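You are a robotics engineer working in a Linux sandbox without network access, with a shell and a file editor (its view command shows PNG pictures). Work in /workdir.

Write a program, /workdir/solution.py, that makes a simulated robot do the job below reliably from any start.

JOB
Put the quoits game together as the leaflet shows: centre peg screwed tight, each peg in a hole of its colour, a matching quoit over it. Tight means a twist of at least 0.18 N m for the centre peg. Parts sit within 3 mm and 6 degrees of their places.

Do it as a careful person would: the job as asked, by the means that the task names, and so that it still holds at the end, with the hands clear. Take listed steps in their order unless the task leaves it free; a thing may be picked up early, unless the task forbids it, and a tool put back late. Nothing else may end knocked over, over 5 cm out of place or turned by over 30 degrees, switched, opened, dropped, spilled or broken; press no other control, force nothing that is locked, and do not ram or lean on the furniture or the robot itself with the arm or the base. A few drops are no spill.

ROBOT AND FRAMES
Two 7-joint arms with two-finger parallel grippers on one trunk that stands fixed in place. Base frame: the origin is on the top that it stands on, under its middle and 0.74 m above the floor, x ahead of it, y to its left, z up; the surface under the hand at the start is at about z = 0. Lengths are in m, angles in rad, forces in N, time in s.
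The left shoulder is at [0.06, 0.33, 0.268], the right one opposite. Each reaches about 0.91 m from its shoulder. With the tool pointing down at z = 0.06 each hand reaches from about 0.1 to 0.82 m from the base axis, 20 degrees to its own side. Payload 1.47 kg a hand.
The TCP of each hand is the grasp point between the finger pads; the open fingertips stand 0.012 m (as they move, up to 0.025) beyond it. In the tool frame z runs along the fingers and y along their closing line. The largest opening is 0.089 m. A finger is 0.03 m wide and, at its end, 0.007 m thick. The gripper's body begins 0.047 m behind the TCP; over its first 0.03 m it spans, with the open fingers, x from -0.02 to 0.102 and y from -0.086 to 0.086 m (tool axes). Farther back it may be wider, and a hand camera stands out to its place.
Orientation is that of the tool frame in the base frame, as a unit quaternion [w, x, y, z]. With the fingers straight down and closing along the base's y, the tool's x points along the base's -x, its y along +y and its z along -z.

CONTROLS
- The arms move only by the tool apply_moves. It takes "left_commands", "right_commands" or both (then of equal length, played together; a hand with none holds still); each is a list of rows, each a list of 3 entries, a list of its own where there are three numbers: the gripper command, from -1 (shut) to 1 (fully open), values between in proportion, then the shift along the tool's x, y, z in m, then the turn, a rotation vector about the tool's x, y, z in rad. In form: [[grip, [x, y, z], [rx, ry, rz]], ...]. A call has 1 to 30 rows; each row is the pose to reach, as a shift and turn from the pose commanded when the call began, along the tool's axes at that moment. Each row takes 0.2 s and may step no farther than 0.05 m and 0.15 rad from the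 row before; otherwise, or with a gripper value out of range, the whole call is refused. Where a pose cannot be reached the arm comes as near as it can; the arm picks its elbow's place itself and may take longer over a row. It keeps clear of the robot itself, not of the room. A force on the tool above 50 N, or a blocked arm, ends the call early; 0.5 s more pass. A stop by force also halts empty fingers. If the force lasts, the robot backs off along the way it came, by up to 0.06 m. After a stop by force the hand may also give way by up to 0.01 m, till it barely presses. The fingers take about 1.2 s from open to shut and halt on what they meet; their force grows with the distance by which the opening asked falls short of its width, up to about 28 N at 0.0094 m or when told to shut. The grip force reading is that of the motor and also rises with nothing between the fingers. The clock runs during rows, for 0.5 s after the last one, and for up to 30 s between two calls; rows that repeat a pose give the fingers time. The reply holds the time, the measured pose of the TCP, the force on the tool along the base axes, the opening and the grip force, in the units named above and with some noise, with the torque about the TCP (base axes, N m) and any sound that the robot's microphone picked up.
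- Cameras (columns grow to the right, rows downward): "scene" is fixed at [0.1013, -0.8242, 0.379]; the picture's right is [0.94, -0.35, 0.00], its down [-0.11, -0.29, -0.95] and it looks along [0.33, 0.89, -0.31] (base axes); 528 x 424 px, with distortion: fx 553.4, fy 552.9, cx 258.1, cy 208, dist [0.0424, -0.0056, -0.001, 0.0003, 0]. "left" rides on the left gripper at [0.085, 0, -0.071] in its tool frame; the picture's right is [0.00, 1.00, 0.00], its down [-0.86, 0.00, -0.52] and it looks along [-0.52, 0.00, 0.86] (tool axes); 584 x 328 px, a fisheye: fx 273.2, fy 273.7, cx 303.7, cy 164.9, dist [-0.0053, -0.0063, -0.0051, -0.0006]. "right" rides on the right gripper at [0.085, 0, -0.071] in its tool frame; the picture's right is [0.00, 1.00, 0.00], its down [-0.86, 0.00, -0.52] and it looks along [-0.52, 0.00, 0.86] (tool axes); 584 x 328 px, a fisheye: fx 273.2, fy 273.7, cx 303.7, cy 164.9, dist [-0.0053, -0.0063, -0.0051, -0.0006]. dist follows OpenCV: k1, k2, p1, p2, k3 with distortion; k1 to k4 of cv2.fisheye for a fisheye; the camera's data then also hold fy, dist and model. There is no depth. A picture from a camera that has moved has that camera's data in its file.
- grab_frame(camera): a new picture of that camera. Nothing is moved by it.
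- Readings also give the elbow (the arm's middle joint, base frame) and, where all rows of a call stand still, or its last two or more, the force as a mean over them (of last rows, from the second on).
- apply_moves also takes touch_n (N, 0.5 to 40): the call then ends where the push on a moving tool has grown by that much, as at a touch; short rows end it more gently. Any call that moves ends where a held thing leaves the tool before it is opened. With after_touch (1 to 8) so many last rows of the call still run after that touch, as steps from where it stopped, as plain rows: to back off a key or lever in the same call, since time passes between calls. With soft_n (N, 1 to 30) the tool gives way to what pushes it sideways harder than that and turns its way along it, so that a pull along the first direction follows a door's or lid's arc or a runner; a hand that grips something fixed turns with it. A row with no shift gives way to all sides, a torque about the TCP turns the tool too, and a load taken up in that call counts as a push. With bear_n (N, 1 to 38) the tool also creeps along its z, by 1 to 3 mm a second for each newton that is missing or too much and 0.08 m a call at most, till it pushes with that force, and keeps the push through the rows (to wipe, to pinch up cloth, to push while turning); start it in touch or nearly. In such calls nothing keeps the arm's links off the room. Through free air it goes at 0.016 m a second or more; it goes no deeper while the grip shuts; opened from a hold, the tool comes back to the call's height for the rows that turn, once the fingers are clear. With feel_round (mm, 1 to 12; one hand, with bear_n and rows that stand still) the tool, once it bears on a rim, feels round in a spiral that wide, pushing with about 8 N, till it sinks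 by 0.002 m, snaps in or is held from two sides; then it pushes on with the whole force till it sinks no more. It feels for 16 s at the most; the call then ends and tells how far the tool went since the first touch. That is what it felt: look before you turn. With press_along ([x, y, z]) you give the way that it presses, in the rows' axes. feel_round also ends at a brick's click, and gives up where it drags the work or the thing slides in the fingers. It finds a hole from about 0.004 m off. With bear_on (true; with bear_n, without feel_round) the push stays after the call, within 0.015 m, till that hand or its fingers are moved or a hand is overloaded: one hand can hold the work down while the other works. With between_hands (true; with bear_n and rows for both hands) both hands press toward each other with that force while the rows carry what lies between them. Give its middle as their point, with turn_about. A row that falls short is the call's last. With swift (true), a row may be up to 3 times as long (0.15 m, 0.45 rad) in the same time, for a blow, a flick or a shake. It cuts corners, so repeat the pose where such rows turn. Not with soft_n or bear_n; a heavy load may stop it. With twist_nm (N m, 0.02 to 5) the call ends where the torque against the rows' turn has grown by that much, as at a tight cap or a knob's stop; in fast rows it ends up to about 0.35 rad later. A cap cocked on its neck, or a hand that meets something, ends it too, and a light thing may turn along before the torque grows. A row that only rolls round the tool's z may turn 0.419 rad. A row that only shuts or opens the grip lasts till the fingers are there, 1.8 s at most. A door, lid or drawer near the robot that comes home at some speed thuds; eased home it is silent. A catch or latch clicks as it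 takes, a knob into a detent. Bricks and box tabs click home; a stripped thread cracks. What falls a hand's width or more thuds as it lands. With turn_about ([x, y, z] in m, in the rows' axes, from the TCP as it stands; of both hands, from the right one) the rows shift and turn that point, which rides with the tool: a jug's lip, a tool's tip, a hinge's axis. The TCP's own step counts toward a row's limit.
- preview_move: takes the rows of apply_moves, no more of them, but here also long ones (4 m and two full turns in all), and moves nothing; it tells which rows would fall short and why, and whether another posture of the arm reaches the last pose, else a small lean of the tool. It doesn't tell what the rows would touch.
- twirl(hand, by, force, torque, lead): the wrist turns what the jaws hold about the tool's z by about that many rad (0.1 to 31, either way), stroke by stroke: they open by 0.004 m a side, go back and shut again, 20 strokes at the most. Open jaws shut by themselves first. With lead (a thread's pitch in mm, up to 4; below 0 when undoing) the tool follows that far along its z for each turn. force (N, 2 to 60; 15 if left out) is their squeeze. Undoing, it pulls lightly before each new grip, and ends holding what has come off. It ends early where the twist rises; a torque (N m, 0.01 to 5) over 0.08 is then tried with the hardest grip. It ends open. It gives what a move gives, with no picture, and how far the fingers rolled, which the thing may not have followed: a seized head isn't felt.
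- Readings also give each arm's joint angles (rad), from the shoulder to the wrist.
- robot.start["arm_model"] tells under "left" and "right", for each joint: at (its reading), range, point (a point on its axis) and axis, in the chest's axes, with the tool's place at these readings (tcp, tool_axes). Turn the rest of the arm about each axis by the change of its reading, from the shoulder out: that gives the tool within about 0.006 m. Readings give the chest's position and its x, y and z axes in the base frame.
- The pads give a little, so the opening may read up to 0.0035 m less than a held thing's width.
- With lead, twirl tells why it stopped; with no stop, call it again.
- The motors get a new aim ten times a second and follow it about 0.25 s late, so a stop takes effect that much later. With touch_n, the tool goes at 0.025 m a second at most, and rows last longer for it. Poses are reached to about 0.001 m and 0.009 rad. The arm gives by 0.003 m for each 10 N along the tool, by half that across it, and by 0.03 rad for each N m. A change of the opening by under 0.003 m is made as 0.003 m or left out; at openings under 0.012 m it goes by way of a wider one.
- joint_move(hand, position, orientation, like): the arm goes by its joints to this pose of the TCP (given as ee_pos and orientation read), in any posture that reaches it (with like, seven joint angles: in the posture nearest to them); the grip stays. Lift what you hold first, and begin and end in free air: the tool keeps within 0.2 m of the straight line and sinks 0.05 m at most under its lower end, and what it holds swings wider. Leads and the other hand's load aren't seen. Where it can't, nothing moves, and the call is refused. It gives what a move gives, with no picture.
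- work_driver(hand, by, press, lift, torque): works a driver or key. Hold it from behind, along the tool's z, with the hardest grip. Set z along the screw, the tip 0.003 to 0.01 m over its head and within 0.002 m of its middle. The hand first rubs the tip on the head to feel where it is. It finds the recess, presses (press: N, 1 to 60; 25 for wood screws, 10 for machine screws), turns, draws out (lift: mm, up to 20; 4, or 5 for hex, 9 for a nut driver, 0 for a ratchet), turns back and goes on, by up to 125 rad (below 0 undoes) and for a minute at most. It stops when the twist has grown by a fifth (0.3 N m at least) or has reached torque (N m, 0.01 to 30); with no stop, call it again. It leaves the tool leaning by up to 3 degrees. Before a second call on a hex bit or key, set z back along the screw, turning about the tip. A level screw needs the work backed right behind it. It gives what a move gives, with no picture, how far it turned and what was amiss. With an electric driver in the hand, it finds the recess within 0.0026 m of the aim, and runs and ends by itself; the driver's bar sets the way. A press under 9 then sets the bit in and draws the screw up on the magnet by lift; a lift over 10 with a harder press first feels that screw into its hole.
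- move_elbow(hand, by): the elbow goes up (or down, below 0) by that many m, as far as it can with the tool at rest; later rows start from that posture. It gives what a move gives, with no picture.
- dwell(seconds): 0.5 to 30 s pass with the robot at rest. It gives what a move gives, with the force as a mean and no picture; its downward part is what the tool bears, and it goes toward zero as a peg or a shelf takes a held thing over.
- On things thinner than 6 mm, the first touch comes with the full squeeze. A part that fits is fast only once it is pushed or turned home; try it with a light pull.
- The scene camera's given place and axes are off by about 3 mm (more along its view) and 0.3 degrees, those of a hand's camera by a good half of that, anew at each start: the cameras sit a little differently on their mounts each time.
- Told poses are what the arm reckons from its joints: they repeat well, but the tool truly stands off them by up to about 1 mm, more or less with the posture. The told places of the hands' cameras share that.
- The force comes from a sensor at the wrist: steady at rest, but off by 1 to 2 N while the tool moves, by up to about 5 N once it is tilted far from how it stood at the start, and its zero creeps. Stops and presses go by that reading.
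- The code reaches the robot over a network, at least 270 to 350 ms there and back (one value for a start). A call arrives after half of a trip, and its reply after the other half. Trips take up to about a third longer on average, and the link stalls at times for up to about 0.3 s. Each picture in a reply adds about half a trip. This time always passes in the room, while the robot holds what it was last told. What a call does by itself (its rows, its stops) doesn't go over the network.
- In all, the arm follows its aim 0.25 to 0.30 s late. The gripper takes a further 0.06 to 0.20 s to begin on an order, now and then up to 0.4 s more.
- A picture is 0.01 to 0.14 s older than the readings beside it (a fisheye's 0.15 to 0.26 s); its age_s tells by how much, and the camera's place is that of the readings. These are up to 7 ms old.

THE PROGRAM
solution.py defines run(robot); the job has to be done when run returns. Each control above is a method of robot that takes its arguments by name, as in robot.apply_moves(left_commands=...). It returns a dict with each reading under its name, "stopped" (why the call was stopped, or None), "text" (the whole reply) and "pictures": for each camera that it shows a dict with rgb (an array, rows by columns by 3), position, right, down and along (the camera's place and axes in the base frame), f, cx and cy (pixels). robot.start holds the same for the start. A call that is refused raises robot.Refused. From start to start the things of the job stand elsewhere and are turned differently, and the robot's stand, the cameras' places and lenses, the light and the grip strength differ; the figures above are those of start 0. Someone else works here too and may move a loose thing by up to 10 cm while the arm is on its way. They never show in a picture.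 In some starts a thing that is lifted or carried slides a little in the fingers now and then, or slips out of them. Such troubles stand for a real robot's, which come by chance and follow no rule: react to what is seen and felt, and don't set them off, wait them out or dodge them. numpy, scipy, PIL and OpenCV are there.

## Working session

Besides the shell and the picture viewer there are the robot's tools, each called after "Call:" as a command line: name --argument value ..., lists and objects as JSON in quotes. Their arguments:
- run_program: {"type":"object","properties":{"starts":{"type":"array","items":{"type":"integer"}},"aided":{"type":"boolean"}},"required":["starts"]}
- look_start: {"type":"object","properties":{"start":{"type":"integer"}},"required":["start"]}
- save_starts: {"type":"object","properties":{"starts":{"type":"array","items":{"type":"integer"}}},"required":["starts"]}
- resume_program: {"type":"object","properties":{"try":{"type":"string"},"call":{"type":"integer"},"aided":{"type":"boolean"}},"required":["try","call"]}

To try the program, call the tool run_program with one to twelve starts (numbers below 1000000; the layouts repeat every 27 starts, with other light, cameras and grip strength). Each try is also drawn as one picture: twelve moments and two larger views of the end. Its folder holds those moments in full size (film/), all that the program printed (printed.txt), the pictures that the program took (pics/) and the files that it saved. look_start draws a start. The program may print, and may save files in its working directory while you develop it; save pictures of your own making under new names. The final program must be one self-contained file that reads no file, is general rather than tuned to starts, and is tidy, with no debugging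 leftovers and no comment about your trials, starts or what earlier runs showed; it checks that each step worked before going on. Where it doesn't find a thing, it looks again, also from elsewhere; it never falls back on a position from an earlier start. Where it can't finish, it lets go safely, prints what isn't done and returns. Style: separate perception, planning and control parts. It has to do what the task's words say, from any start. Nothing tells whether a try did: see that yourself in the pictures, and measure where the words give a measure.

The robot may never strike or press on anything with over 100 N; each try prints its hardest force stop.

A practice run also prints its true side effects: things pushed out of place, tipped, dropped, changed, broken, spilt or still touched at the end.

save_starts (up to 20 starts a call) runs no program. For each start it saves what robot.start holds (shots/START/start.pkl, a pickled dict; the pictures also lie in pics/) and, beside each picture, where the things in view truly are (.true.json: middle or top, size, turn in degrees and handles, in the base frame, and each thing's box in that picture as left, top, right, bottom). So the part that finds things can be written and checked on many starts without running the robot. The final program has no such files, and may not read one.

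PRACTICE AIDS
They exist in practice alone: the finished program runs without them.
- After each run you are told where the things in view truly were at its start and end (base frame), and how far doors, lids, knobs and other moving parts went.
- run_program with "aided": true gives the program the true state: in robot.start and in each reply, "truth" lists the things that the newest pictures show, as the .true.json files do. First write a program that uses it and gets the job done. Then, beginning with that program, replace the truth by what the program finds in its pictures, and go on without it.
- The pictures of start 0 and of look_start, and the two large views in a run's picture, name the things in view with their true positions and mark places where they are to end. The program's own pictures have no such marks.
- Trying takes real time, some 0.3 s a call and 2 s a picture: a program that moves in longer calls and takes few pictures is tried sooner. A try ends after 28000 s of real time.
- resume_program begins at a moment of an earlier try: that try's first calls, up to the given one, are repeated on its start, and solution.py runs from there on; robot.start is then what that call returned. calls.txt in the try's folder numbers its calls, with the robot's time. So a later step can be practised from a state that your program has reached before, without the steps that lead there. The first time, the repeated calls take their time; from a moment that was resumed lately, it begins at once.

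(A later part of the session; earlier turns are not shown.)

```bash
cd /workdir; cat src/40_search.py src/50_edges.py
```

```text
# ---- Search for parts -------------------------------------------------------

@dataclass
class Patch:
    """Points on or round a part, and the colours that they have to show (or, below zero, must not)."""
    points: np.ndarray
    colours: dict
    floor: float = 0.0  # the score when the colours are wrong
    unseen: float = 0.0  # the score when the patch is hidden

    def score(self, source, poses):
        shares, weight = source.sample(self.points @ poses[:, :3, :3].transpose(0, 2, 1) + poses[:, None, :3, 3])
        gains = np.array([self.colours.get(colour, 0.0) for colour in COLOURS], np.float32)
        seen = weight > 0.05
        mean = np.sum(shares @ gains * seen, axis=1) / np.maximum(seen.sum(axis=1), 1) + (gains.min() < 0)
        return np.where(seen.mean(axis=1) > 0.4, self.floor + (1 - self.floor) * np.clip(mean, 0, 1), self.unseen)


def patches_of(part):
    """What a part looks like where it lies or stands on its own."""
    own, other = {part.colour: 1.0}, {part.colour: -1.0}
    if part.kind == "bar":
        discs = [circle(0.0135, BAR[2], 8, side * HOLE_OFFSET) for side in (1, -1)]
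        top = lattice([-0.085, -0.065, -0.04, 0.04, 0.065, 0.085], [-0.016, 0.016], [BAR[2]])
        ends = lattice([-0.15, 0.15], [-0.012, 0.012], [BAR[2]])
        own = {part.colour: 1.5}
        return [Patch(np.vstack(discs), own), Patch(discs[0], own, unseen=0.8), Patch(discs[1], own, unseen=0.8),
                Patch(top, {"wood": 1.0}), Patch(top * [1, 2.2, 1], {"wood": -1.0}, 0.3, 0.8), Patch(ends, {"wood": -1.0}, 0.5, 0.9)]
    if part.kind == "holder":
        top = lattice(np.linspace(-0.092, 0.092, 9), [-0.017, 0.017], [HOLDER[2]])
        ends = lattice([-0.112, 0.112], [-0.012, 0.012], [HOLDER[2]])
        return [Patch(top, {"brown": 1.0, "red": 0.6, "blue": 0.6}), Patch(top, {"brown": 2.0}),
                Patch(top * [1, 2.2, 1], {"brown": -1.0}, 0.3, 0.8), Patch(ends, {"brown": -1.0}, 0.5, 0.8)]
    if part.kind == "quoit":
        ring = circle(QUOIT_RADIUS, 0.01)
        return [Patch(ring, {part.colour: 2.5}), Patch(ring, {part.colour: 1.0, "wood": 1.0}),
                Patch(circle(0.017, 0.01, 8), {"mat": 1.0}, 0.3), Patch(circle(0.051, 0.01, 12), other, 0.3, 0.8)]
    radius, length = part.rod
    if part.lying:
        start = 0.022 if part.kind == "peg" else 0.006
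        shaft = lattice([0], [-0.4 * radius, 0.4 * radius], np.linspace(start, length - 0.007, 8))
        foot = {"wood": 1.0} if part.kind == "peg" else own
        return [Patch(shaft, own), Patch(shaft[[0, 7, 8, 15]], own), Patch(lattice([0], [0], [0.005, 0.009]), foot, 0.4),
                Patch(shaft * [1, 4.6, 1], {"mat": 1.0}, 0.1, 0.6), Patch(lattice([0], [0], [-0.008, length + 0.01]), other, 0.3, 0.7)]
    heights = ColourMap.HEIGHTS - (part.pose[2, 3] if part.kind == "peg" else 0.0)
    on = [Patch(circle(0.5 * radius, z, 4), own) for z in heights[3:6]]
    above = heights[6 if part.kind == "peg" else 7]
    return on + [Patch(circle(radius + 0.009, heights[4], 8), other, 0.3), Patch(circle(0.002, above, 3), other, 0.5, 0.8)]


def likeness(source, part, poses):
    """From 0 to 1: how well the part, at each of the poses, explains what a view or a colour map shows."""
    scores, alive = np.ones(len(poses)), np.arange(len(poses))
    for patch in patches_of(part):
        if len(alive):
            scores[alive] *= patch.score(source, poses[alive])
            alive = alive[scores[alive] > 0.03]
    return scores


def flat_poses(places, yaws, local=np.eye(4)):
    """`local` turned by each of the yaws and moved to each of the places."""
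    poses = np.tile([turn(z=yaw) @ local for yaw in yaws], (len(places), 1, 1, 1))
    poses[..., :2, 3] += np.asarray(places)[:, None, :2]
    return poses.reshape(-1, 4, 4)


def search(colour_map, room, part, least):
    """The places on the table at which the map shows a part like this one, as (score, part)."""
    if part.kind == "bar":
        height, turns, local = BAR[2], 60, shift(-HOLE_OFFSET, 0.0135)
    elif part.kind == "holder":
        height, turns, local = HOLDER[2], 36, shift(y=0.017)
    elif part.kind == "quoit":
        height, turns, local = 0.01, 12, shift(QUOIT_RADIUS)
    elif part.lying:
        height, turns, local = 0.01, 24, lying_pose(part)
    else:
        height, turns, local = 0.065, 1, shift(z=part.pose[2, 3])
    places = colour_map.places(part.colour, height)
    places = places[room.is_open(places @ np.eye(2, 3))]
    if turns > 1 and len(places):
        places = places[np.unique(np.round(places / 0.006), axis=0, return_index=True)[1]]
    if not len(places):
        return []
    poses = flat_poses(places, np.arange(turns) * 2 * np.pi / turns, local)
    scores = likeness(colour_map, part, poses)
    middles = poses[:, :2, :3] @ carry(inverse(part.pose), part.middle) + poses[:, :2, 3]
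    found = []
    while scores.max() > least / 2 and len(found) < 8:
        best = np.argmax(scores)
        found.append(sharpen(colour_map, part.at(poses[best]), turning=turns > 12))
        scores[np.linalg.norm(middles - middles[best], axis=1) < (0.025 if turns == 1 else 0.06)] = 0
    return [item for item in found if item[0] > least]


def sharpen(source, part, turning):
    """Moves a part to the middle of the nearby poses that fit best."""
    for step in (0.003, 0.0015):
        moves = lattice(step * np.arange(-2, 3), step * np.arange(-2, 3), 8 * step * np.arange(-2, 3) if turning else [0])
        centred = shift(*-part.middle[:2]) @ part.pose
        poses = np.array([flat_pose(*move) @ centred for move in moves + [*part.middle[:2], 0]])
        scores = likeness(source, part, poses)
        move = np.average(moves, axis=0, weights=(scores / (scores.max() + 1e-9)) ** 8 + 1e-12)
        part = part.at(flat_pose(*(move + [*part.middle[:2], 0])) @ centred)
    return scores.max(), part


# ---- Search for the table and the leaflet -----------------------------------

def find_table(colour_map):
    """Pose and half size of the rectangle round the mat on which the robot stands."""
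    sheet = colour_map.sheet(0)
    mat = ndimage.binary_opening(sheet[..., COLOURS.index("mat")] > 0.6, iterations=3)
    labels, count = ndimage.label(mat)
    places = lattice(colour_map.xs, colour_map.ys, [0]).reshape(*mat.shape, 3)
    close = np.linalg.norm(places - [0.2, 0, 0], axis=-1) < 0.4
    if not (mat & close).any():
        raise Trouble("the table is not in view")
    mat = labels == np.argmax(np.bincount(labels[mat & close], minlength=count + 1))
    rim = places[ndimage.binary_dilation(mat, iterations=5) & (sheet[..., COLOURS.index("wood")] > 0.4)]

    def straightness(yaw):
        cells = np.round((carry(turn(z=-yaw), rim)[:, :2] + 3) / (2 * colour_map.cell)).astype(int)
        return sum(np.sum(np.bincount(cells[:, axis]) ** 3.0) for axis in (0, 1))

    frame = turn(z=max(np.radians(np.arange(0, 90, 0.5)), key=straightness))
    low, high = np.percentile(carry(frame.T, places[mat])[:, :2], [0.2, 99.8], axis=0)
    return frame @ shift(*(low + high) / 2), (high - low) / 2


def leaflet_likeness(views, poses):
    """The leaflet's face is pale and hides the mat from every view; mat shows close round its foot."""
    width, depth, height = LEAFLET

    def on_face(xs, rises):
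        return lattice(xs, [0], rises) @ [[1, 0, 0], [0, 1, 0], [0, depth, height]] - [0, depth / 2, 0]

    def most(points, colour):
        points = points @ poses[:, :3, :3].transpose(0, 2, 1) + poses[:, None, :3, 3]
        samples = [view.sample(points) for view in views]
        return np.max([shares[..., COLOURS.index(colour)] * (weight > 0.1) for shares, weight in samples], axis=0).mean(axis=1)

    across, inner, outer = np.linspace(-0.2, 0.2, 7), width / 2 - 0.008, width / 2 + 0.012
    foot, sides = on_face(across, [0.025]), on_face([-inner, inner], [0.05, 0.15, 0.3])
    return ((1 - most(foot, "mat")) * most(foot, "pale") * (1 - most(sides, "mat")) * (0.3 + 0.7 * most(sides, "pale"))
            * most(lattice(across, [-depth / 2 - 0.012], [0]), "mat")
            * (0.3 + 0.7 * most(on_face([-outer, outer], [0.05, 0.15, 0.3]), "mat")))


def find_room(colour_map):
    """The leaflet stands with its back to the wall, along one of the table's sides."""
    table, half_size = find_table(colour_map)
    best = (0.0, None)
    for quarter in range(4):
        frame, half = table @ turn(z=quarter * np.pi / 2), np.roll(half_size, quarter)
        places = lattice(np.arange(0.15 - half[0], half[0] - 0.15, 0.02), half[1] - np.arange(0.06, 0.24, 0.012), [0])
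        poses = frame @ flat_poses(places, np.radians([-8, -4, 0, 4, 8]))
        if len(poses):
            leaflet = poses[np.argmax(leaflet_likeness(colour_map.views, poses))]
            steps = np.arange(-3, 4)
            poses = leaflet @ flat_poses(lattice(0.005 * steps, 0.003 * steps, [0]), 0.015 * steps)
            scores = leaflet_likeness(colour_map.views, poses)
            if scores.max() > best[0]:
                best = (scores.max(), Room(frame, half, poses[np.argmax(scores)]))
    if best[0] < 0.15:
        raise Trouble("the leaflet is not in view")
    return best[1]
# ---- Exact poses from edges -------------------------------------------------

@dataclass
class Outline:
    """Edge points in a part's frame, their tangents, the way out of the part, and the colours inside."""
    points: np.ndarray
    along: np.ndarray
    out: np.ndarray
    colours: dict

    def where(self, keep):
        return Outline(self.points[keep], self.along[keep], self.out[keep], self.colours)


def tube_outline(centres, along, radius, eye, colours):
    along = np.broadcast_to(along, centres.shape)
    sight = eye - centres
    sight = sight - along * np.sum(sight * along, axis=1, keepdims=True)
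    tip = np.minimum(radius / np.linalg.norm(sight, axis=1, keepdims=True), 0.9)
    side = np.cross(along, unit(sight)) * np.sqrt(1 - tip ** 2)
    out = np.vstack([unit(sight) * tip + side, unit(sight) * tip - side])
    return Outline(np.vstack([centres, centres]) + radius * out, np.vstack([along, along]), out, colours)


def rod_outline(start, end, radius, eye, colours):
    return tube_outline(lattice([0], [0], np.arange(start, end, 0.003)), UP, radius, eye, colours)


def foot_outline(z, radius, eye, colours):
    """The stretch of a cylinder's lower rim that stands out against the background."""
    out = circle(1.0, 0.0, 40)
    rim = Outline(radius * out + z * UP, np.cross(UP, out), out - UP, colours)
    facing = np.sum(out * unit(eye - rim.points), axis=1)
    return rim.where(facing > 0.05 if eye[2] > z else facing < -0.05)


def head_outline(z, radius, eye, colours):
    sight = unit(eye - z * UP)
    across = unit(np.cross(sight, UP + 1e-6))
    out = circle(1.0, 0.0, 32)[:, :2] @ np.array([across, np.cross(sight, across)])
    return Outline(z * UP + radius * out, np.cross(sight, out), out, colours).where(out[:, 2] > -0.05)


def disc_outline(x, colour):
    out = circle(1.0, 0.0, 40)
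    return Outline(circle(DISC_RADIUS, BAR[2], 40, x), np.cross(UP, out), out, {colour: 1.0})


def stud_hole_outline():
    out = -circle(1.0, 0.0, 20)
    return Outline(circle(STUD_HOLE_RADIUS, BAR[2], 20), np.cross(UP, out), out, {"wood": 1.0, "brown": -1.0})


def top_outline(size, xs, colours):
    """Stretches of the edges of a block's top."""
    sides = lattice(np.r_[-xs, xs], [-size[1] / 2, size[1] / 2], [size[2]])
    ends = lattice([-size[0] / 2, size[0] / 2], np.linspace(-0.35, 0.35, 4) * size[1], [size[2]])
    out = np.vstack([np.sign(sides) * [0, 1, 0], np.sign(ends) * [1, 0, 0]])
    return Outline(np.vstack([sides, ends]), np.cross(UP, out), out, colours)


def outlines_of(part, eye):
    """The part's edges as seen from a point in its own frame."""
    own = {part.colour: 1.0}
    if part.kind == "bar":
        hole = [stud_hole_outline()] if part.name == "upper bar" and part.pose[2, 3] > 0.015 else []
        return hole + [disc_outline(HOLE_OFFSET, part.colour), disc_outline(-HOLE_OFFSET, part.colour),
                       top_outline(BAR, np.linspace(0.03, 0.085, 8), {"wood": 1.0, "brown": -0.7})]
    if part.kind == "holder":
        outline = top_outline(HOLDER, np.linspace(0.005, 0.095, 8), {"mat": -1.0})
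        outline.points[np.sum(outline.out * (eye - outline.points), axis=1) > 0, 2] = 0  # the foot of the sides in view
        return [outline]
    if part.kind == "quoit":
        centres = circle(QUOIT_RADIUS, QUOIT_TUBE, 48)
        return [tube_outline(centres, unit(np.cross(UP, centres)), QUOIT_TUBE, eye, {part.colour: 1.0, "wood": 1.0})]
    if part.kind == "centre peg":
        return [foot_outline(0.0, COLLAR_RADIUS, eye, own), rod_outline(0.002, COLLAR_LENGTH - 0.001, COLLAR_RADIUS, eye, own),
                rod_outline(COLLAR_LENGTH + 0.005, 0.089, CENTRE_RADIUS, eye, own),
                head_outline(CENTRE_LENGTH - CENTRE_RADIUS, CENTRE_RADIUS, eye, own)]
    outlines = [foot_outline(TENON_LENGTH, PEG_RADIUS, eye, own), rod_outline(TENON_LENGTH + 0.002, 0.072, PEG_RADIUS, eye, own),
                head_outline(PEG_LENGTH - PEG_RADIUS, PEG_RADIUS, eye, own)]
    return outlines + [foot_outline(0.0, TENON_RADIUS, eye, {"wood": 1.0})] * int(part.lying)


@dataclass
class Edges:
    """Outline points matched to a picture: where each was found, and how far it is trusted."""
    view: View
    points: np.ndarray
    found: np.ndarray
    normals: np.ndarray
    weights: np.ndarray

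    def misses(self, pose, camera=None):
        return np.sum((self.view.project(carry(pose, self.points), camera) - self.found) * self.normals, axis=1)

    def support(self, pose):
        """The share of the outline in view that lies on an edge."""
        if len(self.points) < 12:
            return 0.0
        return np.mean((self.weights > 0.2) & (np.abs(self.misses(pose)) < 1.2))


def match_edges(view, pose, outlines, reach):
    """Looks across the outlines, `reach` pixels each way, for where the part's colours end."""
    steps = np.arange(-reach - 3.5, reach + 3.51, 0.5)
    matched = []
    for outline in outlines:
        outline = outline.where(view.sees(carry(pose, outline.points)) if len(outline.points) else [])
        if not len(outline.points):
            continue
        uv, ahead, beyond = (view.project(carry(pose, outline.points + 1e-4 * way)) for way in (0, outline.along, outline.out))
        normals = unit((ahead - uv)[:, ::-1] * [1, -1])
        normals *= np.sign(np.sum(normals * (beyond - uv), axis=1, keepdims=True))
        lines = uv[:, None] + steps[:, None] * normals[:, None]
        inside = pixels_at(view.shares, lines) @ np.array([outline.colours.get(colour, 0.0) for colour in COLOURS])
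        drop = (inside[:, :-8] - inside[:, 8:])[:, 3:-3]
        rough = np.argmax(drop * (1 - 0.3 * (steps[7:-7] / reach) ** 2), axis=1) + 7
        shade = np.sqrt(pixels_at(view.rgb, lines))
        rows = np.arange(len(uv))[:, None]
        window = rough[:, None] + np.arange(-5, 6)
        contrast = shade[rows[:, 0], rough + 6] - shade[rows[:, 0], rough - 6]
        slope = np.sum((shade[rows, window + 1] - shade[rows, window - 1]) * unit(contrast)[:, None], axis=-1)
        slope = np.maximum(slope - 0.5 * slope.max(axis=1, keepdims=True), 0) + 1e-9
        offset = np.sum(slope * steps[window], axis=1) / slope.sum(axis=1)
        weights = ramp(drop[rows[:, 0], rough - 7], 0.15, 0.5) * ramp(np.linalg.norm(contrast, axis=1), 0.3, 1.2)
        matched.append((outline.points, uv + offset[:, None] * normals, normals, weights))
    empty = (np.zeros((0, 3)), np.zeros((0, 2)), np.zeros((0, 2)), np.zeros(0))
    return Edges(view, *map(np.concatenate, zip(empty, *matched)))


def match_part(view, part, reach):
    return match_edges(view, part.pose, outlines_of(part, carry(inverse(part.pose), view.eye)), reach)


def adjust(misses, weights, spreads, start, scale):
    """Robust least squares for unknowns that are expected within `spreads` of zero."""
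    values = np.array(start, float)
    free = np.flatnonzero(spreads)
    for _ in range(4):
        miss = misses(values)
        slopes = np.array([misses(values + 1e-5 * np.eye(len(values))[k]) - miss for k in free]).T / 1e-5
        trust = weights / (1 + (miss / scale) ** 2) ** 2 / scale ** 2
        prior = 1 / np.asarray(spreads)[free] ** 2
        values[free] -= np.linalg.solve(slopes.T @ (slopes * trust[:, None]) + np.diag(prior),
                                        slopes.T @ (trust * miss) + prior * values[free])
    return values


def nudge(values):
    return shift(*values[:3]) @ turn(*values[3:])


ON_TABLE = (0.01, 0.01, 0, 0, 0, 0.1)
NEAR_TABLE = (0.01, 0.01, 0.002, 0.002, 0.002, 0.1)
IN_HAND = (0.006, 0.002, 0.003, 0.03, 0.1, 0.03)
ROD_IN_HAND = (0.003, 0.002, 0.002, 0.01, 0.03, 0.01)
MOUNT = (0.0015, 0.0015, 0.002, 0.003, 0.003, 0.003)


def fit(view, part, spreads=ON_TABLE, frame=None, reaches=(7, 4, 2, 2), outlines=None):
    """Shifts and turns a part, along and about the axes of `frame`, onto its edges in a picture.

    Returns the support that the edges give, and the part in its new pose.
    """
    frame = shift(*part.middle) if frame is None else frame
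    local, values = inverse(frame) @ part.pose, np.zeros(6)
    for reach in reaches:
        edges = match_edges(view, part.pose, outlines, reach) if outlines else match_part(view, part, reach)
        if edges.weights.sum() < 5:
            return 0.0, part
        values = adjust(lambda v: edges.misses(frame @ nudge(v) @ local), edges.weights, spreads, values, 0.45 * reach)
        part = part.at(frame @ nudge(values) @ local)
    return edges.support(part.pose), part


def along_sight(view, pose, point, height):
    """Slides a pose along the line of sight through one of its points, until that point is at this height.

    A picture tells directions far better than distances. Two things that are placed in this way
    share the camera's errors, so that these drop out of the way from one to the other.
    """
    place = carry(pose, point)
    return shift(*(place - view.eye) * (height - place[2]) / (place[2] - view.eye[2])) @ pose


def fit_bar(view, bar, point, reaches=(7, 4, 2, 2)):
    """Like `fit`, for a bar on the table, with the best accuracy at one point of its top."""
    support, found = fit(view, bar, NEAR_TABLE, reaches=reaches)
    x, y, _ = carry(along_sight(view, found.pose, point, BAR[2]), point)
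    return support, bar.at(flat_pose(x, y, heading(found.pose)) @ shift(-point[0], -point[1]))


def calibrate(views, parts, mount):
    """The camera's true place on its mount: the one at which all views agree on where the parts are."""
    poses, values = [part.pose for part in parts], np.zeros(6 + 3 * len(parts))
    values[:6] = np.r_[mount[:3, 3], rotvec(mount)]

    def placed(v, k):
        return poses[k] @ flat_pose(*v[6 + 3 * k:9 + 3 * k])

    for reach in (4, 2, 2):
        seen = []
        for view in views:
            view.pose = view.given @ nudge(values[:6])
            seen += [(k, match_part(view, part.at(placed(values, k)), reach)) for k, part in enumerate(parts)
                     if np.linalg.norm(part.middle - view.eye) < min(0.6, 1.8 * view.eye[2])]
        seen = [(k, edges) for k, edges in seen if edges.weights.sum() > 15]
        if not seen:
            return mount
        values = adjust(lambda v: np.concatenate([e.misses(placed(v, k), e.view.given @ nudge(v[:6])) for k, e in seen]),
                        0.2 * np.concatenate([edges.weights for _, edges in seen]),
                        np.r_[MOUNT, [0.01, 0.01, 0.05] * len(parts)], values, 0.4 * reach)
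    for view in views:
        view.pose = view.given @ nudge(values[:6])
    return nudge(values[:6])
```

```bash
cd /workdir; cat src/55_scene.py src/70_site.py src/80_body.py
```

```text
# ---- Keeping track of the parts ---------------------------------------------

def recognise(view, part):
    """Support for a part close to where it is expected, and the part as the picture shows it."""
    score, part = sharpen(view, part, turning=part.kind in ("bar", "holder") or part.lying)
    if score < 0.12:
        return 0.0, part
    if part.kind == "bar":
        return fit_bar(view, part, BAR[2] * UP)
    fits = [fit(view, part)]
    if part.lying and part.kind == "centre peg":  # its colour doesn't tell its head from its foot
        fits.append(fit(view, part.at(lying_pose(part, *part.middle[:2], np.arctan2(*-part.pose[1::-1, 2])))))
    return max(fits, key=lambda item: item[0])


def in_plain_view(view, part):
    distance = np.linalg.norm(part.middle - view.eye)
    share = view.sees(part.placed_balls()[:, :3]).mean()
    return distance < min(0.5, 1.7 * view.eye[2]) and share > (0.3 if part.kind == "bar" else 0.55)


def overlap(part, other):
    ours, theirs = part.placed_balls(), other.placed_balls()
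    return np.any(np.linalg.norm(ours[:, None, :3] - theirs[:, :3], axis=-1) < 0.8 * (ours[:, None, 3] + theirs[:, 3]))


def find_in_hand(view, part, tool):
    """Support for a held part, and the part as the picture shows it, also if it has slid in the fingers."""
    spreads, best = ROD_IN_HAND if part.is_rod else IN_HAND, (0.0, part)
    for x, z, pitch in lattice([0, -0.008, 0.008], [0, 0.008], [0, -0.12, 0.12, -0.28, 0.28]):
        slid = part.at(tool @ shift(x, 0, z) @ turn(y=pitch) @ inverse(tool) @ part.pose)
        best = max(best, fit(view, slid, spreads, tool), key=lambda item: item[0])
        if best[0] > 0.6:
            break
    support, found = best
    point = {"bar": BAR[2], "quoit": QUOIT_TUBE, "peg": TENON_LENGTH, "centre peg": 0.0}[part.kind] * UP
    risen = (found.pose @ inverse(part.pose) @ tool - tool)[2, 3]
    if part.is_rod or abs(risen) < 0.0035:  # the height in the fingers is known better than the picture tells it
        found = found.at(along_sight(view, found.pose, point, carry(found.pose, point)[2] - risen))
    return support, found


class Scene:
    """What is known of the room and the parts: which are found, where they are and which are in place."""

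    def __init__(self, room):
        self.room, self.parts, self.held = room, [], None
        self.missing = game_parts()
        self.lower, self.upper, self.centre = self.missing[:3]
        self.seats = seats_of(self.lower, self.upper)
        self.holder = Part("holder", "brown", np.eye(4))
        self.missing.append(self.holder)

    @property
    def built(self):
        return [seat.part for seat in self.seats if seat.part]

    @property
    def loose(self):
        return [part for part in self.parts if part not in self.built + [self.held, self.holder]]

    def lose(self, part):
        if part in self.parts:
            self.parts.remove(part)
            self.missing.append(part)

    def relocate(self, part, pose):
        """Gives a part a new pose; what is built on a bar goes with it."""
        if part not in self.built or part.kind != "bar":
            part.pose = pose
            return
        part.pose = nearest_same(part, pose, part.pose)
        other = self.upper if part is self.lower else self.lower
        if other in self.built:
            askew = wrap(heading(other.pose) - heading(pose) - np.pi / 2, np.pi)
            other.pose = flat_pose(*pose[:2, 3], heading(other.pose) - askew + np.clip(askew, -NOTCH_PLAY, NOTCH_PLAY))
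        for seat in self.seats[2:]:
            if seat.part:
                seat.part.pose = seat.pose

    def candidates(self, colour_map, part, least):
        """Where a missing part may be, as (score, part), the best first."""
        ways = [part.at(np.eye(4) if part.lying or part.pose[2, 3] > 0.01 else shift(z=part.pose[2, 3]))]
        ways += [part.at(lying_pose(part))] if part.is_rod else []
        found = sorted((item for way in ways for item in search(colour_map, self.room, way, least)), key=lambda item: -item[0])
        alike = [other for other in self.parts if other is not part and (other.kind, other.colour) == (part.kind, part.colour)]
        return [item for item in found if not any(overlap(item[1], other) for other in alike)]

    def take_stock(self, views):
        """Looks for the missing parts; returns points at which a closer look may find the rest."""
        colour_map, hints = ColourMap(views, self.room.table[:3, 3], 0.82, 0.004), []
        for part in list(self.missing):
            found = self.candidates(colour_map, part, 0.12)
            if found and found[0][0] > 0.36:
                self.relocate(part, found[0][1].pose)
                self.missing.remove(part)
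                self.parts.append(part)
            else:
                hints += [candidate.middle for _, candidate in found[:2]]
        weight = ndimage.uniform_filter(np.minimum(colour_map.sheet(1)[..., -1], 8), 15)[::10, ::10].ravel()
        places = lattice(colour_map.xs[::10], colour_map.ys[::10], [0])
        order = np.argsort(weight + 3 * np.linalg.norm(places - [0.3, 0, 0], axis=1))
        return hints + list(places[order][self.room.is_open(places[order], 0.08)])

    def track(self, view, wanted=None):
        """Brings the poses of the flat parts, and of the wanted one, up to date; returns those that the picture shows."""
        view = view.without([self.held] if self.held else [])
        bare = view.without([part for part in self.built if part.kind != "bar"])
        seen = []
        for part in sorted(self.parts, key=lambda part: part is wanted):
            own = bare if part in self.built else view
            passed_over = part is self.held or part.kind != "bar" and (part in self.built or part.is_rod and not part.lying)
            if part not in self.parts or part is not wanted and (passed_over or not in_plain_view(own, part)):
                continue
            support, found = recognise(own, part)
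            if support < 0.5 and (part is wanted or likeness(own, part, part.pose[None])[0] < 0.12):
                support, found = self.find_moved(view, part)
            if support >= 0.5:
                if part is self.holder and np.abs(nearest_same(part, found.pose, part.pose) - part.pose).max() > 0.15:
                    self.lose_pegs_in_holder()
                self.relocate(part, found.pose)
                seen.append(part)
        return seen

    def find_moved(self, view, part):
        """Like `recognise`, for a part that somebody may have moved."""
        view = view.without([other for other in self.parts if other.colour == part.colour and other.kind != "bar"
                             and other is not part and not (other in self.built and part in self.built)])
        for _, candidate in self.candidates(ColourMap([view], part.middle, 0.28, 0.003), part, 0.3):
            support, found = recognise(view, candidate)
            if support > 0.6 and np.linalg.norm(found.middle - part.middle) < 0.2:
                return support, found
        return 0.0, part

    def lose_pegs_in_holder(self):
        for part in self.loose:
            if part.kind == "peg" and self.over_holder(part):
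                self.lose(part)

    def over_holder(self, part):
        local = np.abs(carry(inverse(self.holder.pose), part.middle))
        return self.holder in self.parts and local[0] < HOLDER[0] / 2 and local[1] < HOLDER[1] / 2

    def measure_seat(self, view, seat):
        """Fits the bar that carries a seat, and at a peg's hole the disc round it, to a close picture."""
        view = view.without([part for part in self.parts if part is self.held or part.is_rod or part.kind == "quoit"])
        x = HOLE_OFFSET * np.sign(seat.local[0, 3])
        support, bar = fit_bar(view, seat.bar, np.array([x, 0, BAR[2]]), (5, 3, 2, 2))
        if support > 0.5 and x:
            _, bar = fit(view, bar, (0.001, 0.001, 0, 0, 0, 0), reaches=(2, 2), outlines=[disc_outline(x, bar.colour)])
        if support > 0.5:
            self.relocate(seat.bar, bar.pose)
        return support > 0.5

    def find_seated(self, view, seat):
        """Support for the part of a seat, and the part as the picture shows it."""
        part = seat.part.at(seat.pose)
        if part.kind == "bar":
            return recognise(view.without([other for other in self.built if other.kind != "bar"]), part)
        view = view.without([other for other in self.built if other.is_rod and other is not seat.part])
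        eye, outlines = carry(inverse(part.pose), view.eye), []
        for outline in outlines_of(part, eye):  # edges in front of the disc, which has their colour, don't show
            behind = eye + (outline.points - eye) * (view.eye[2] - BAR[2]) / (eye[2] - outline.points[:, 2:])
            outlines.append(outline.where(np.hypot(*behind[:, :2].T) > DISC_RADIUS + 0.002))
        spreads = (0.0005, 0.0005, 0, 0.04, 0.04, 0) if part.is_rod else (0.01, 0.01, 0, 0, 0, 0)
        return fit(view, part, spreads, seat.pose, (10, 6, 3, 2, 2), outlines)

    def is_in_place(self, seat, part):
        square = part.kind != "bar" or abs(wrap(heading(part.pose) - heading(seat.pose), np.pi)) < np.radians(4)
        return (square and lean(part.pose) < np.radians(6)
                and apart(part.pose, seat.pose) < (0.0018 if part.kind == "quoit" else 0.003))
# ---- Where to build, and where to put things aside --------------------------

def footprint():
    """Discs that cover the finished game, seen from above."""
    arm = np.array([[0.05, 0, 0, 0.03], [HOLE_OFFSET, 0, 0, QUOIT_RADIUS + QUOIT_TUBE]])
    return np.vstack([moved_balls(turn(z=quarter * np.pi / 2), arm) for quarter in range(4)])


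def plan_gap(poses, spheres, others):
    """Gap, seen from above, between `spheres` at each of the poses and other spheres."""
    centres = spheres[:, :3] @ poses[:, :3, :3].transpose(0, 2, 1) + poses[:, None, :3, 3]
    return gap_between(centres[..., :2], spheres[:, 3], others[:, :2], others[:, 3])


def fixed_shadow(planner):
    """Discs that cover the robot's feet and the leaflet."""
    leaflet = balls(lattice(np.linspace(-0.18, 0.18, 9), [-0.065, 0, 0.065], [0]), 0.04)
    return np.vstack([balls([[0, 0, 0], [-0.06, 0, 0]], 0.07), moved_balls(planner.room.leaflet, leaflet)]
                     + [balls(arm.shoulder, 0.1) for arm in planner.arms.values()])


def in_the_way(site, part):
    """Whether a loose part has to go before the bars can be laid. The upper bar only has to let the lower one in."""
    if part.name == "lower bar" or part.kind == "peg" and not part.lying:
        return False
    needed = part.balls() if part.kind == "bar" else footprint()
    return plan_gap(site[None], needed, part.placed_balls())[0] < 0.012


def table_places(planner, inset, cell=0.025):
    places = lattice(np.arange(-0.4, 0.9, cell), np.arange(-1.0, 1.0, cell), [0])
    return places[planner.room.inset(places) > inset]


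def strain(planner, hand, points):
    """Cost of working at points with the fingers straight down: none at a comfortable distance."""
    shoulder = planner.arms[hand].shoulder[:2]
    distance = np.linalg.norm(points[..., :2] - shoulder, axis=-1)
    way = points[..., None, :2] + np.linspace(0, 0.8, 8)[:, None] * (shoulder - points[..., None, :2])
    past_mast = np.linalg.norm(way - [-0.08, 0], axis=-1).min(axis=-1)
    return (4 * ramp(distance, 0.33, 0.2) ** 2 + 4 * ramp(distance, 0.56, 0.73) ** 2 + 2 * ramp(past_mast, 0.17, 0.08)
            + 20 * ((distance < 0.2) | (distance > 0.72)))


def site_trouble(planner, site, peg_hands, holder):
    """Cost of the moves at a site, or infinity if a step cannot be done there."""
    game = finished_game(site)
    total = 0.0
    for count, part in reversed(list(enumerate(game))):
        there = holder + (game[:count] if part.kind != "peg" else [p for p in game[:7] if p is not part])
        grips = grips_of(part)[:{"bar": 4, "quoit": 2}.get(part.kind, 1)]
        spin = STROKE / 2 if part.kind == "centre peg" else 0.0
        reach = cheapest(planner.placing(hand, part, grip, [part.pose], there, spin)
                         for hand in (peg_hands if part.kind == "peg" else HANDS) for _, grip in grips)
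        if not reach:
            return np.inf
        total += reach.cost
    return total


def choose_site(planner):
    """The pose of the lower bar at which the game is built with the fewest and easiest moves."""
    parts = [part for part in planner.parts if part.kind != "holder"]
    holder = [part for part in planner.parts if part.kind == "holder"]
    lower = next(part for part in parts if part.name == "lower bar")
    effort = {part: {hand: planner.picking_cost(hand, part) for hand in HANDS} for part in parts}
    sites = np.concatenate([lower.pose[None], flat_poses(table_places(planner, 0.16), np.arange(6) * np.pi / 12)])
    fixed = np.vstack([fixed_shadow(planner)] + [part.placed_balls() for part in holder])
    room = plan_gap(sites, footprint(), fixed)
    costs = 3 * ramp(room, 0.1, 0.01) ** 2 + 2 * ramp(planner.room.inset(sites[:, :3, 3]), 0.22, 0.16) + 100 * (room < 0.01)
    costs[1:] += 2.0
    holes = circle(HOLE_OFFSET, count=4) @ sites[:, :3, :3].transpose(0, 2, 1) + sites[:, None, :3, 3]
    at_holes = {hand: strain(planner, hand, holes).mean(axis=1) for hand in HANDS}
    at_middle = {hand: strain(planner, hand, sites[:, :3, 3]) for hand in HANDS}
    for part in parts:
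        work = at_holes if part.kind in ("peg", "quoit") else at_middle
        direct = np.min([work[hand] + min(effort[part][hand], 30) for hand in HANDS], axis=0)
        passed_on = np.minimum(*work.values()) + min(*effort[part].values(), 30) + (25 if part.kind == "peg" else 3)
        costs += np.minimum(direct, passed_on)
        if part is not lower and part.kind != "peg":
            gap = plan_gap(sites, footprint(), part.placed_balls())
            costs += 2.5 * (gap < 0.02) + 0.7 * ramp(gap, 0.06, 0.02)
    peg_hands = [hand for hand in HANDS if all(effort[part][hand] < np.inf for part in parts if part.kind == "peg")] or HANDS
    best, best_cost = None, np.inf
    for _ in range(30):
        k = np.argmin(costs)
        if costs[k] + 3 > best_cost or costs[k] == np.inf:
            break
        site = sites[k]
        if k and abs(wrap(heading(site) - heading(lower.pose), np.pi)) > np.pi / 4:
            site = site @ turn(z=np.pi / 2)
        total = costs[k] + 0.4 * site_trouble(planner, site, peg_hands, holder)
        if total < best_cost:
            best, best_cost = site, total
        turned = np.abs(wrap(np.arctan2(sites[:, 1, 0], sites[:, 0, 0]) - heading(site), np.pi / 2))
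        costs[(np.linalg.norm(sites[:, :2, 3] - site[:2, 3], axis=1) < 0.04) & (turned < 0.3)] = np.inf
    if best is None:
        raise Trouble("there is no place on the table at which both arms can build the game")
    return best


def free_spots(planner, part, site, hands, upright=False):
    """Poses on the bare table, clear of the game's place, at which these hands can work on a part."""
    places = table_places(planner, 0.07)
    local = lying_pose(part) if part.is_rod and not upright else np.eye(4)
    turns = 1 if part.kind == "quoit" or upright else 12
    poses = flat_poses(places, np.arange(turns) * (np.pi if part.kind == "bar" else 2 * np.pi) / turns, local)
    taken = np.vstack([fixed_shadow(planner), moved_balls(site, footprint())] + [p.placed_balls() for p in planner.others(part)])
    middles = poses[:, :3, :3] @ carry(inverse(part.pose), part.middle) + poses[:, :3, 3]
    costs = sum(strain(planner, hand, middles) for hand in hands) + np.linalg.norm(middles - part.middle, axis=1)
    costs += 0.5 * np.linalg.norm(middles - site[:3, 3], axis=1) + 30 * (np.linalg.norm((middles - part.middle)[:, :2], axis=1) < 0.04)
    poses, middles, costs = (array[costs < 25] for array in (poses, middles, costs))
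    room = plan_gap(poses, part.balls(), taken) if len(poses) else np.zeros(0)
    ends = part.balls()[:, :3] @ poses[:, :3, :3].transpose(0, 2, 1) + poses[:, None, :3, 3]
    costs += 3 * ramp(room, 0.08, 0.02) ** 2 + np.where((room > 0.02) & (planner.room.inset(ends).min(axis=1) > 0.04), 0, np.inf)
    for _ in range(12):
        if not len(costs) or costs.min() == np.inf:
            return
        best = np.argmin(costs)
        yield poses[best]
        costs[np.linalg.norm(middles - middles[best], axis=1) < 0.05] = np.inf


def stopover(planner, part, site, goals):
    """The way to take a part and a spot to bring it to, from which it can go on to one of the goals, if any."""
    others = planner.others(part)
    points = np.array([goal[:3, 3] for goal in goals] or [part.middle])
    costs = {(taker, bringer): planner.picking_cost(taker, part) + strain(planner, bringer, points).min() + (taker != bringer)
             for taker in HANDS for bringer in HANDS}
    for taker, bringer in sorted((pair for pair in costs if costs[pair] < 25), key=costs.get):
        for spot in free_spots(planner, part, site, {taker, bringer}, part.is_rod):
            reach = planner.transfer(part, [spot], [taker])
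            if reach and (not goals or planner.transfer(part.at(spot), goals, [bringer], others)):
                return reach, spot
    return None
# =============================================================================
# CONTROL
# =============================================================================

# ---- Plain moves ------------------------------------------------------------

class Body:
    """The robot: its newest readings, its cameras and its hands."""

    def __init__(self, robot):
        self.robot, self.readings, self.postures = robot, {}, {}
        self.arms = {name: Arm(robot.start, name) for name in HANDS}
        self.hands = {name: Hand(self, name) for name in HANDS}
        self.mounts = {camera: np.eye(4) for camera in robot.start["pictures"]}
        self.note(robot.start)

    def note(self, reply):
        self.readings.update(reply)
        self.postures.update({name: np.array(self.readings[f"{name}_joint angles"]) for name in HANDS})

    def command(self, control, **arguments):
        """Calls one of the robot's controls; returns why it was stopped, or None."""
        try:
            reply = getattr(self.robot, control)(**arguments)
        except self.robot.Refused as refusal:
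            raise Trouble(f"a move was refused ({refusal})") from refusal
        self.note(reply)
        return reply["stopped"]

    def view(self, camera, picture=None):
        """A new picture, or the given one, with the robot itself left out."""
        view = View(picture or self.robot.grab_frame(camera=camera)["pictures"][camera], self.mounts[camera])
        for name, arm in self.arms.items():
            centres, radii = arm.spheres(self.postures[name], hand_balls(self.hands[name].gap))
            view.hide(np.c_[centres[0], radii])
        view.hide(mast_balls())
        return view

    def look_round(self):
        """Views from both hand cameras while the wrists roll through most of a turn."""
        wrists = {name: self.postures[name][6] * self.arms[name].signs[6] for name in HANDS}
        steps = {name: -np.copysign(min(1.56, (abs(wrist) + 2.85) / 3), wrist) for name, wrist in wrists.items()}
        views = {name: [] for name in HANDS}
        for _ in range(3):
            rows = {f"{name}_commands": self.hands[name].rows(np.zeros(3), steps[name] * UP, 4) for name in HANDS}
            self.command("apply_moves", twist_nm=1.5, **rows)
            for name in HANDS:
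                views[name].append(self.view(name))
        return views


class Hand:
    """One arm's readings and moves. Moves that are not meant to touch anything fail if they are stopped."""

    def __init__(self, body, name):
        self.body, self.name, self.grip_order = body, name, 1.0

    def reading(self, what):
        return self.body.readings[f"{self.name}_{what}"]

    @property
    def pose(self):
        pose = shift(*self.reading("ee_pos"))
        pose[:3, :3] = Rotation.from_quat(np.roll(self.reading("orientation"), -1)).as_matrix()
        return pose

    @property
    def posture(self):
        return self.body.postures[self.name]

    @property
    def gap(self):
        return self.reading("finger_gap")

    def rows(self, way, twist, count):
        """Even steps to a shift and turn along the tool's axes, and a row of rest."""
        shares = np.minimum(np.arange(1, count + 2) / count, 1)
        return [[self.grip_order, (share * way).tolist(), (share * twist).tolist()] for share in shares]

    def play(self, way, twist, count, **options):
        return self.body.command("apply_moves", **{f"{self.name}_commands": self.rows(way, twist, count)}, **options)

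    def go(self, pose, step, **options):
        relative = inverse(self.pose) @ pose
        way, twist = relative[:3, 3], rotvec(relative)
        count = int(max(np.linalg.norm(way) / step, np.linalg.norm(twist) / 0.1)) + 1
        return self.play(way, twist, min(count, 29), **options)

    def expect_free(self, stopped):
        if stopped:
            raise Trouble(f"the {self.name} arm was {stopped}")

    def move(self, pose):
        self.expect_free(self.go(pose, 0.025))

    def rise(self, height):
        self.move(shift(z=height) @ self.pose)

    def feel_toward(self, pose, force=5.0, step=0.005):
        """Goes toward a pose; returns whether it touched something on the way."""
        return bool(self.go(pose, step, touch_n=force))

    def roll(self, angle, step, **options):
        return self.play(np.zeros(3), angle * UP, int(abs(angle) / step) + 1, **options)

    def order_gap(self, gap):
        self.grip_order = float(np.clip(2 * gap / FULL_GAP - 1, -1, 1))

    def set_gap(self, gap):
        self.order_gap(gap)
        self.play(np.zeros(3), np.zeros(3), 1)

    def swing(self, posture):
        pose = self.body.arms[self.name].tool(posture)[0]
        orientation = np.roll(Rotation.from_matrix(pose[:3, :3]).as_quat(), 1)
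        self.expect_free(self.body.command("joint_move", hand=self.name, position=pose[:3, 3].tolist(),
                                           orientation=orientation.tolist(), like=posture.tolist()))
```

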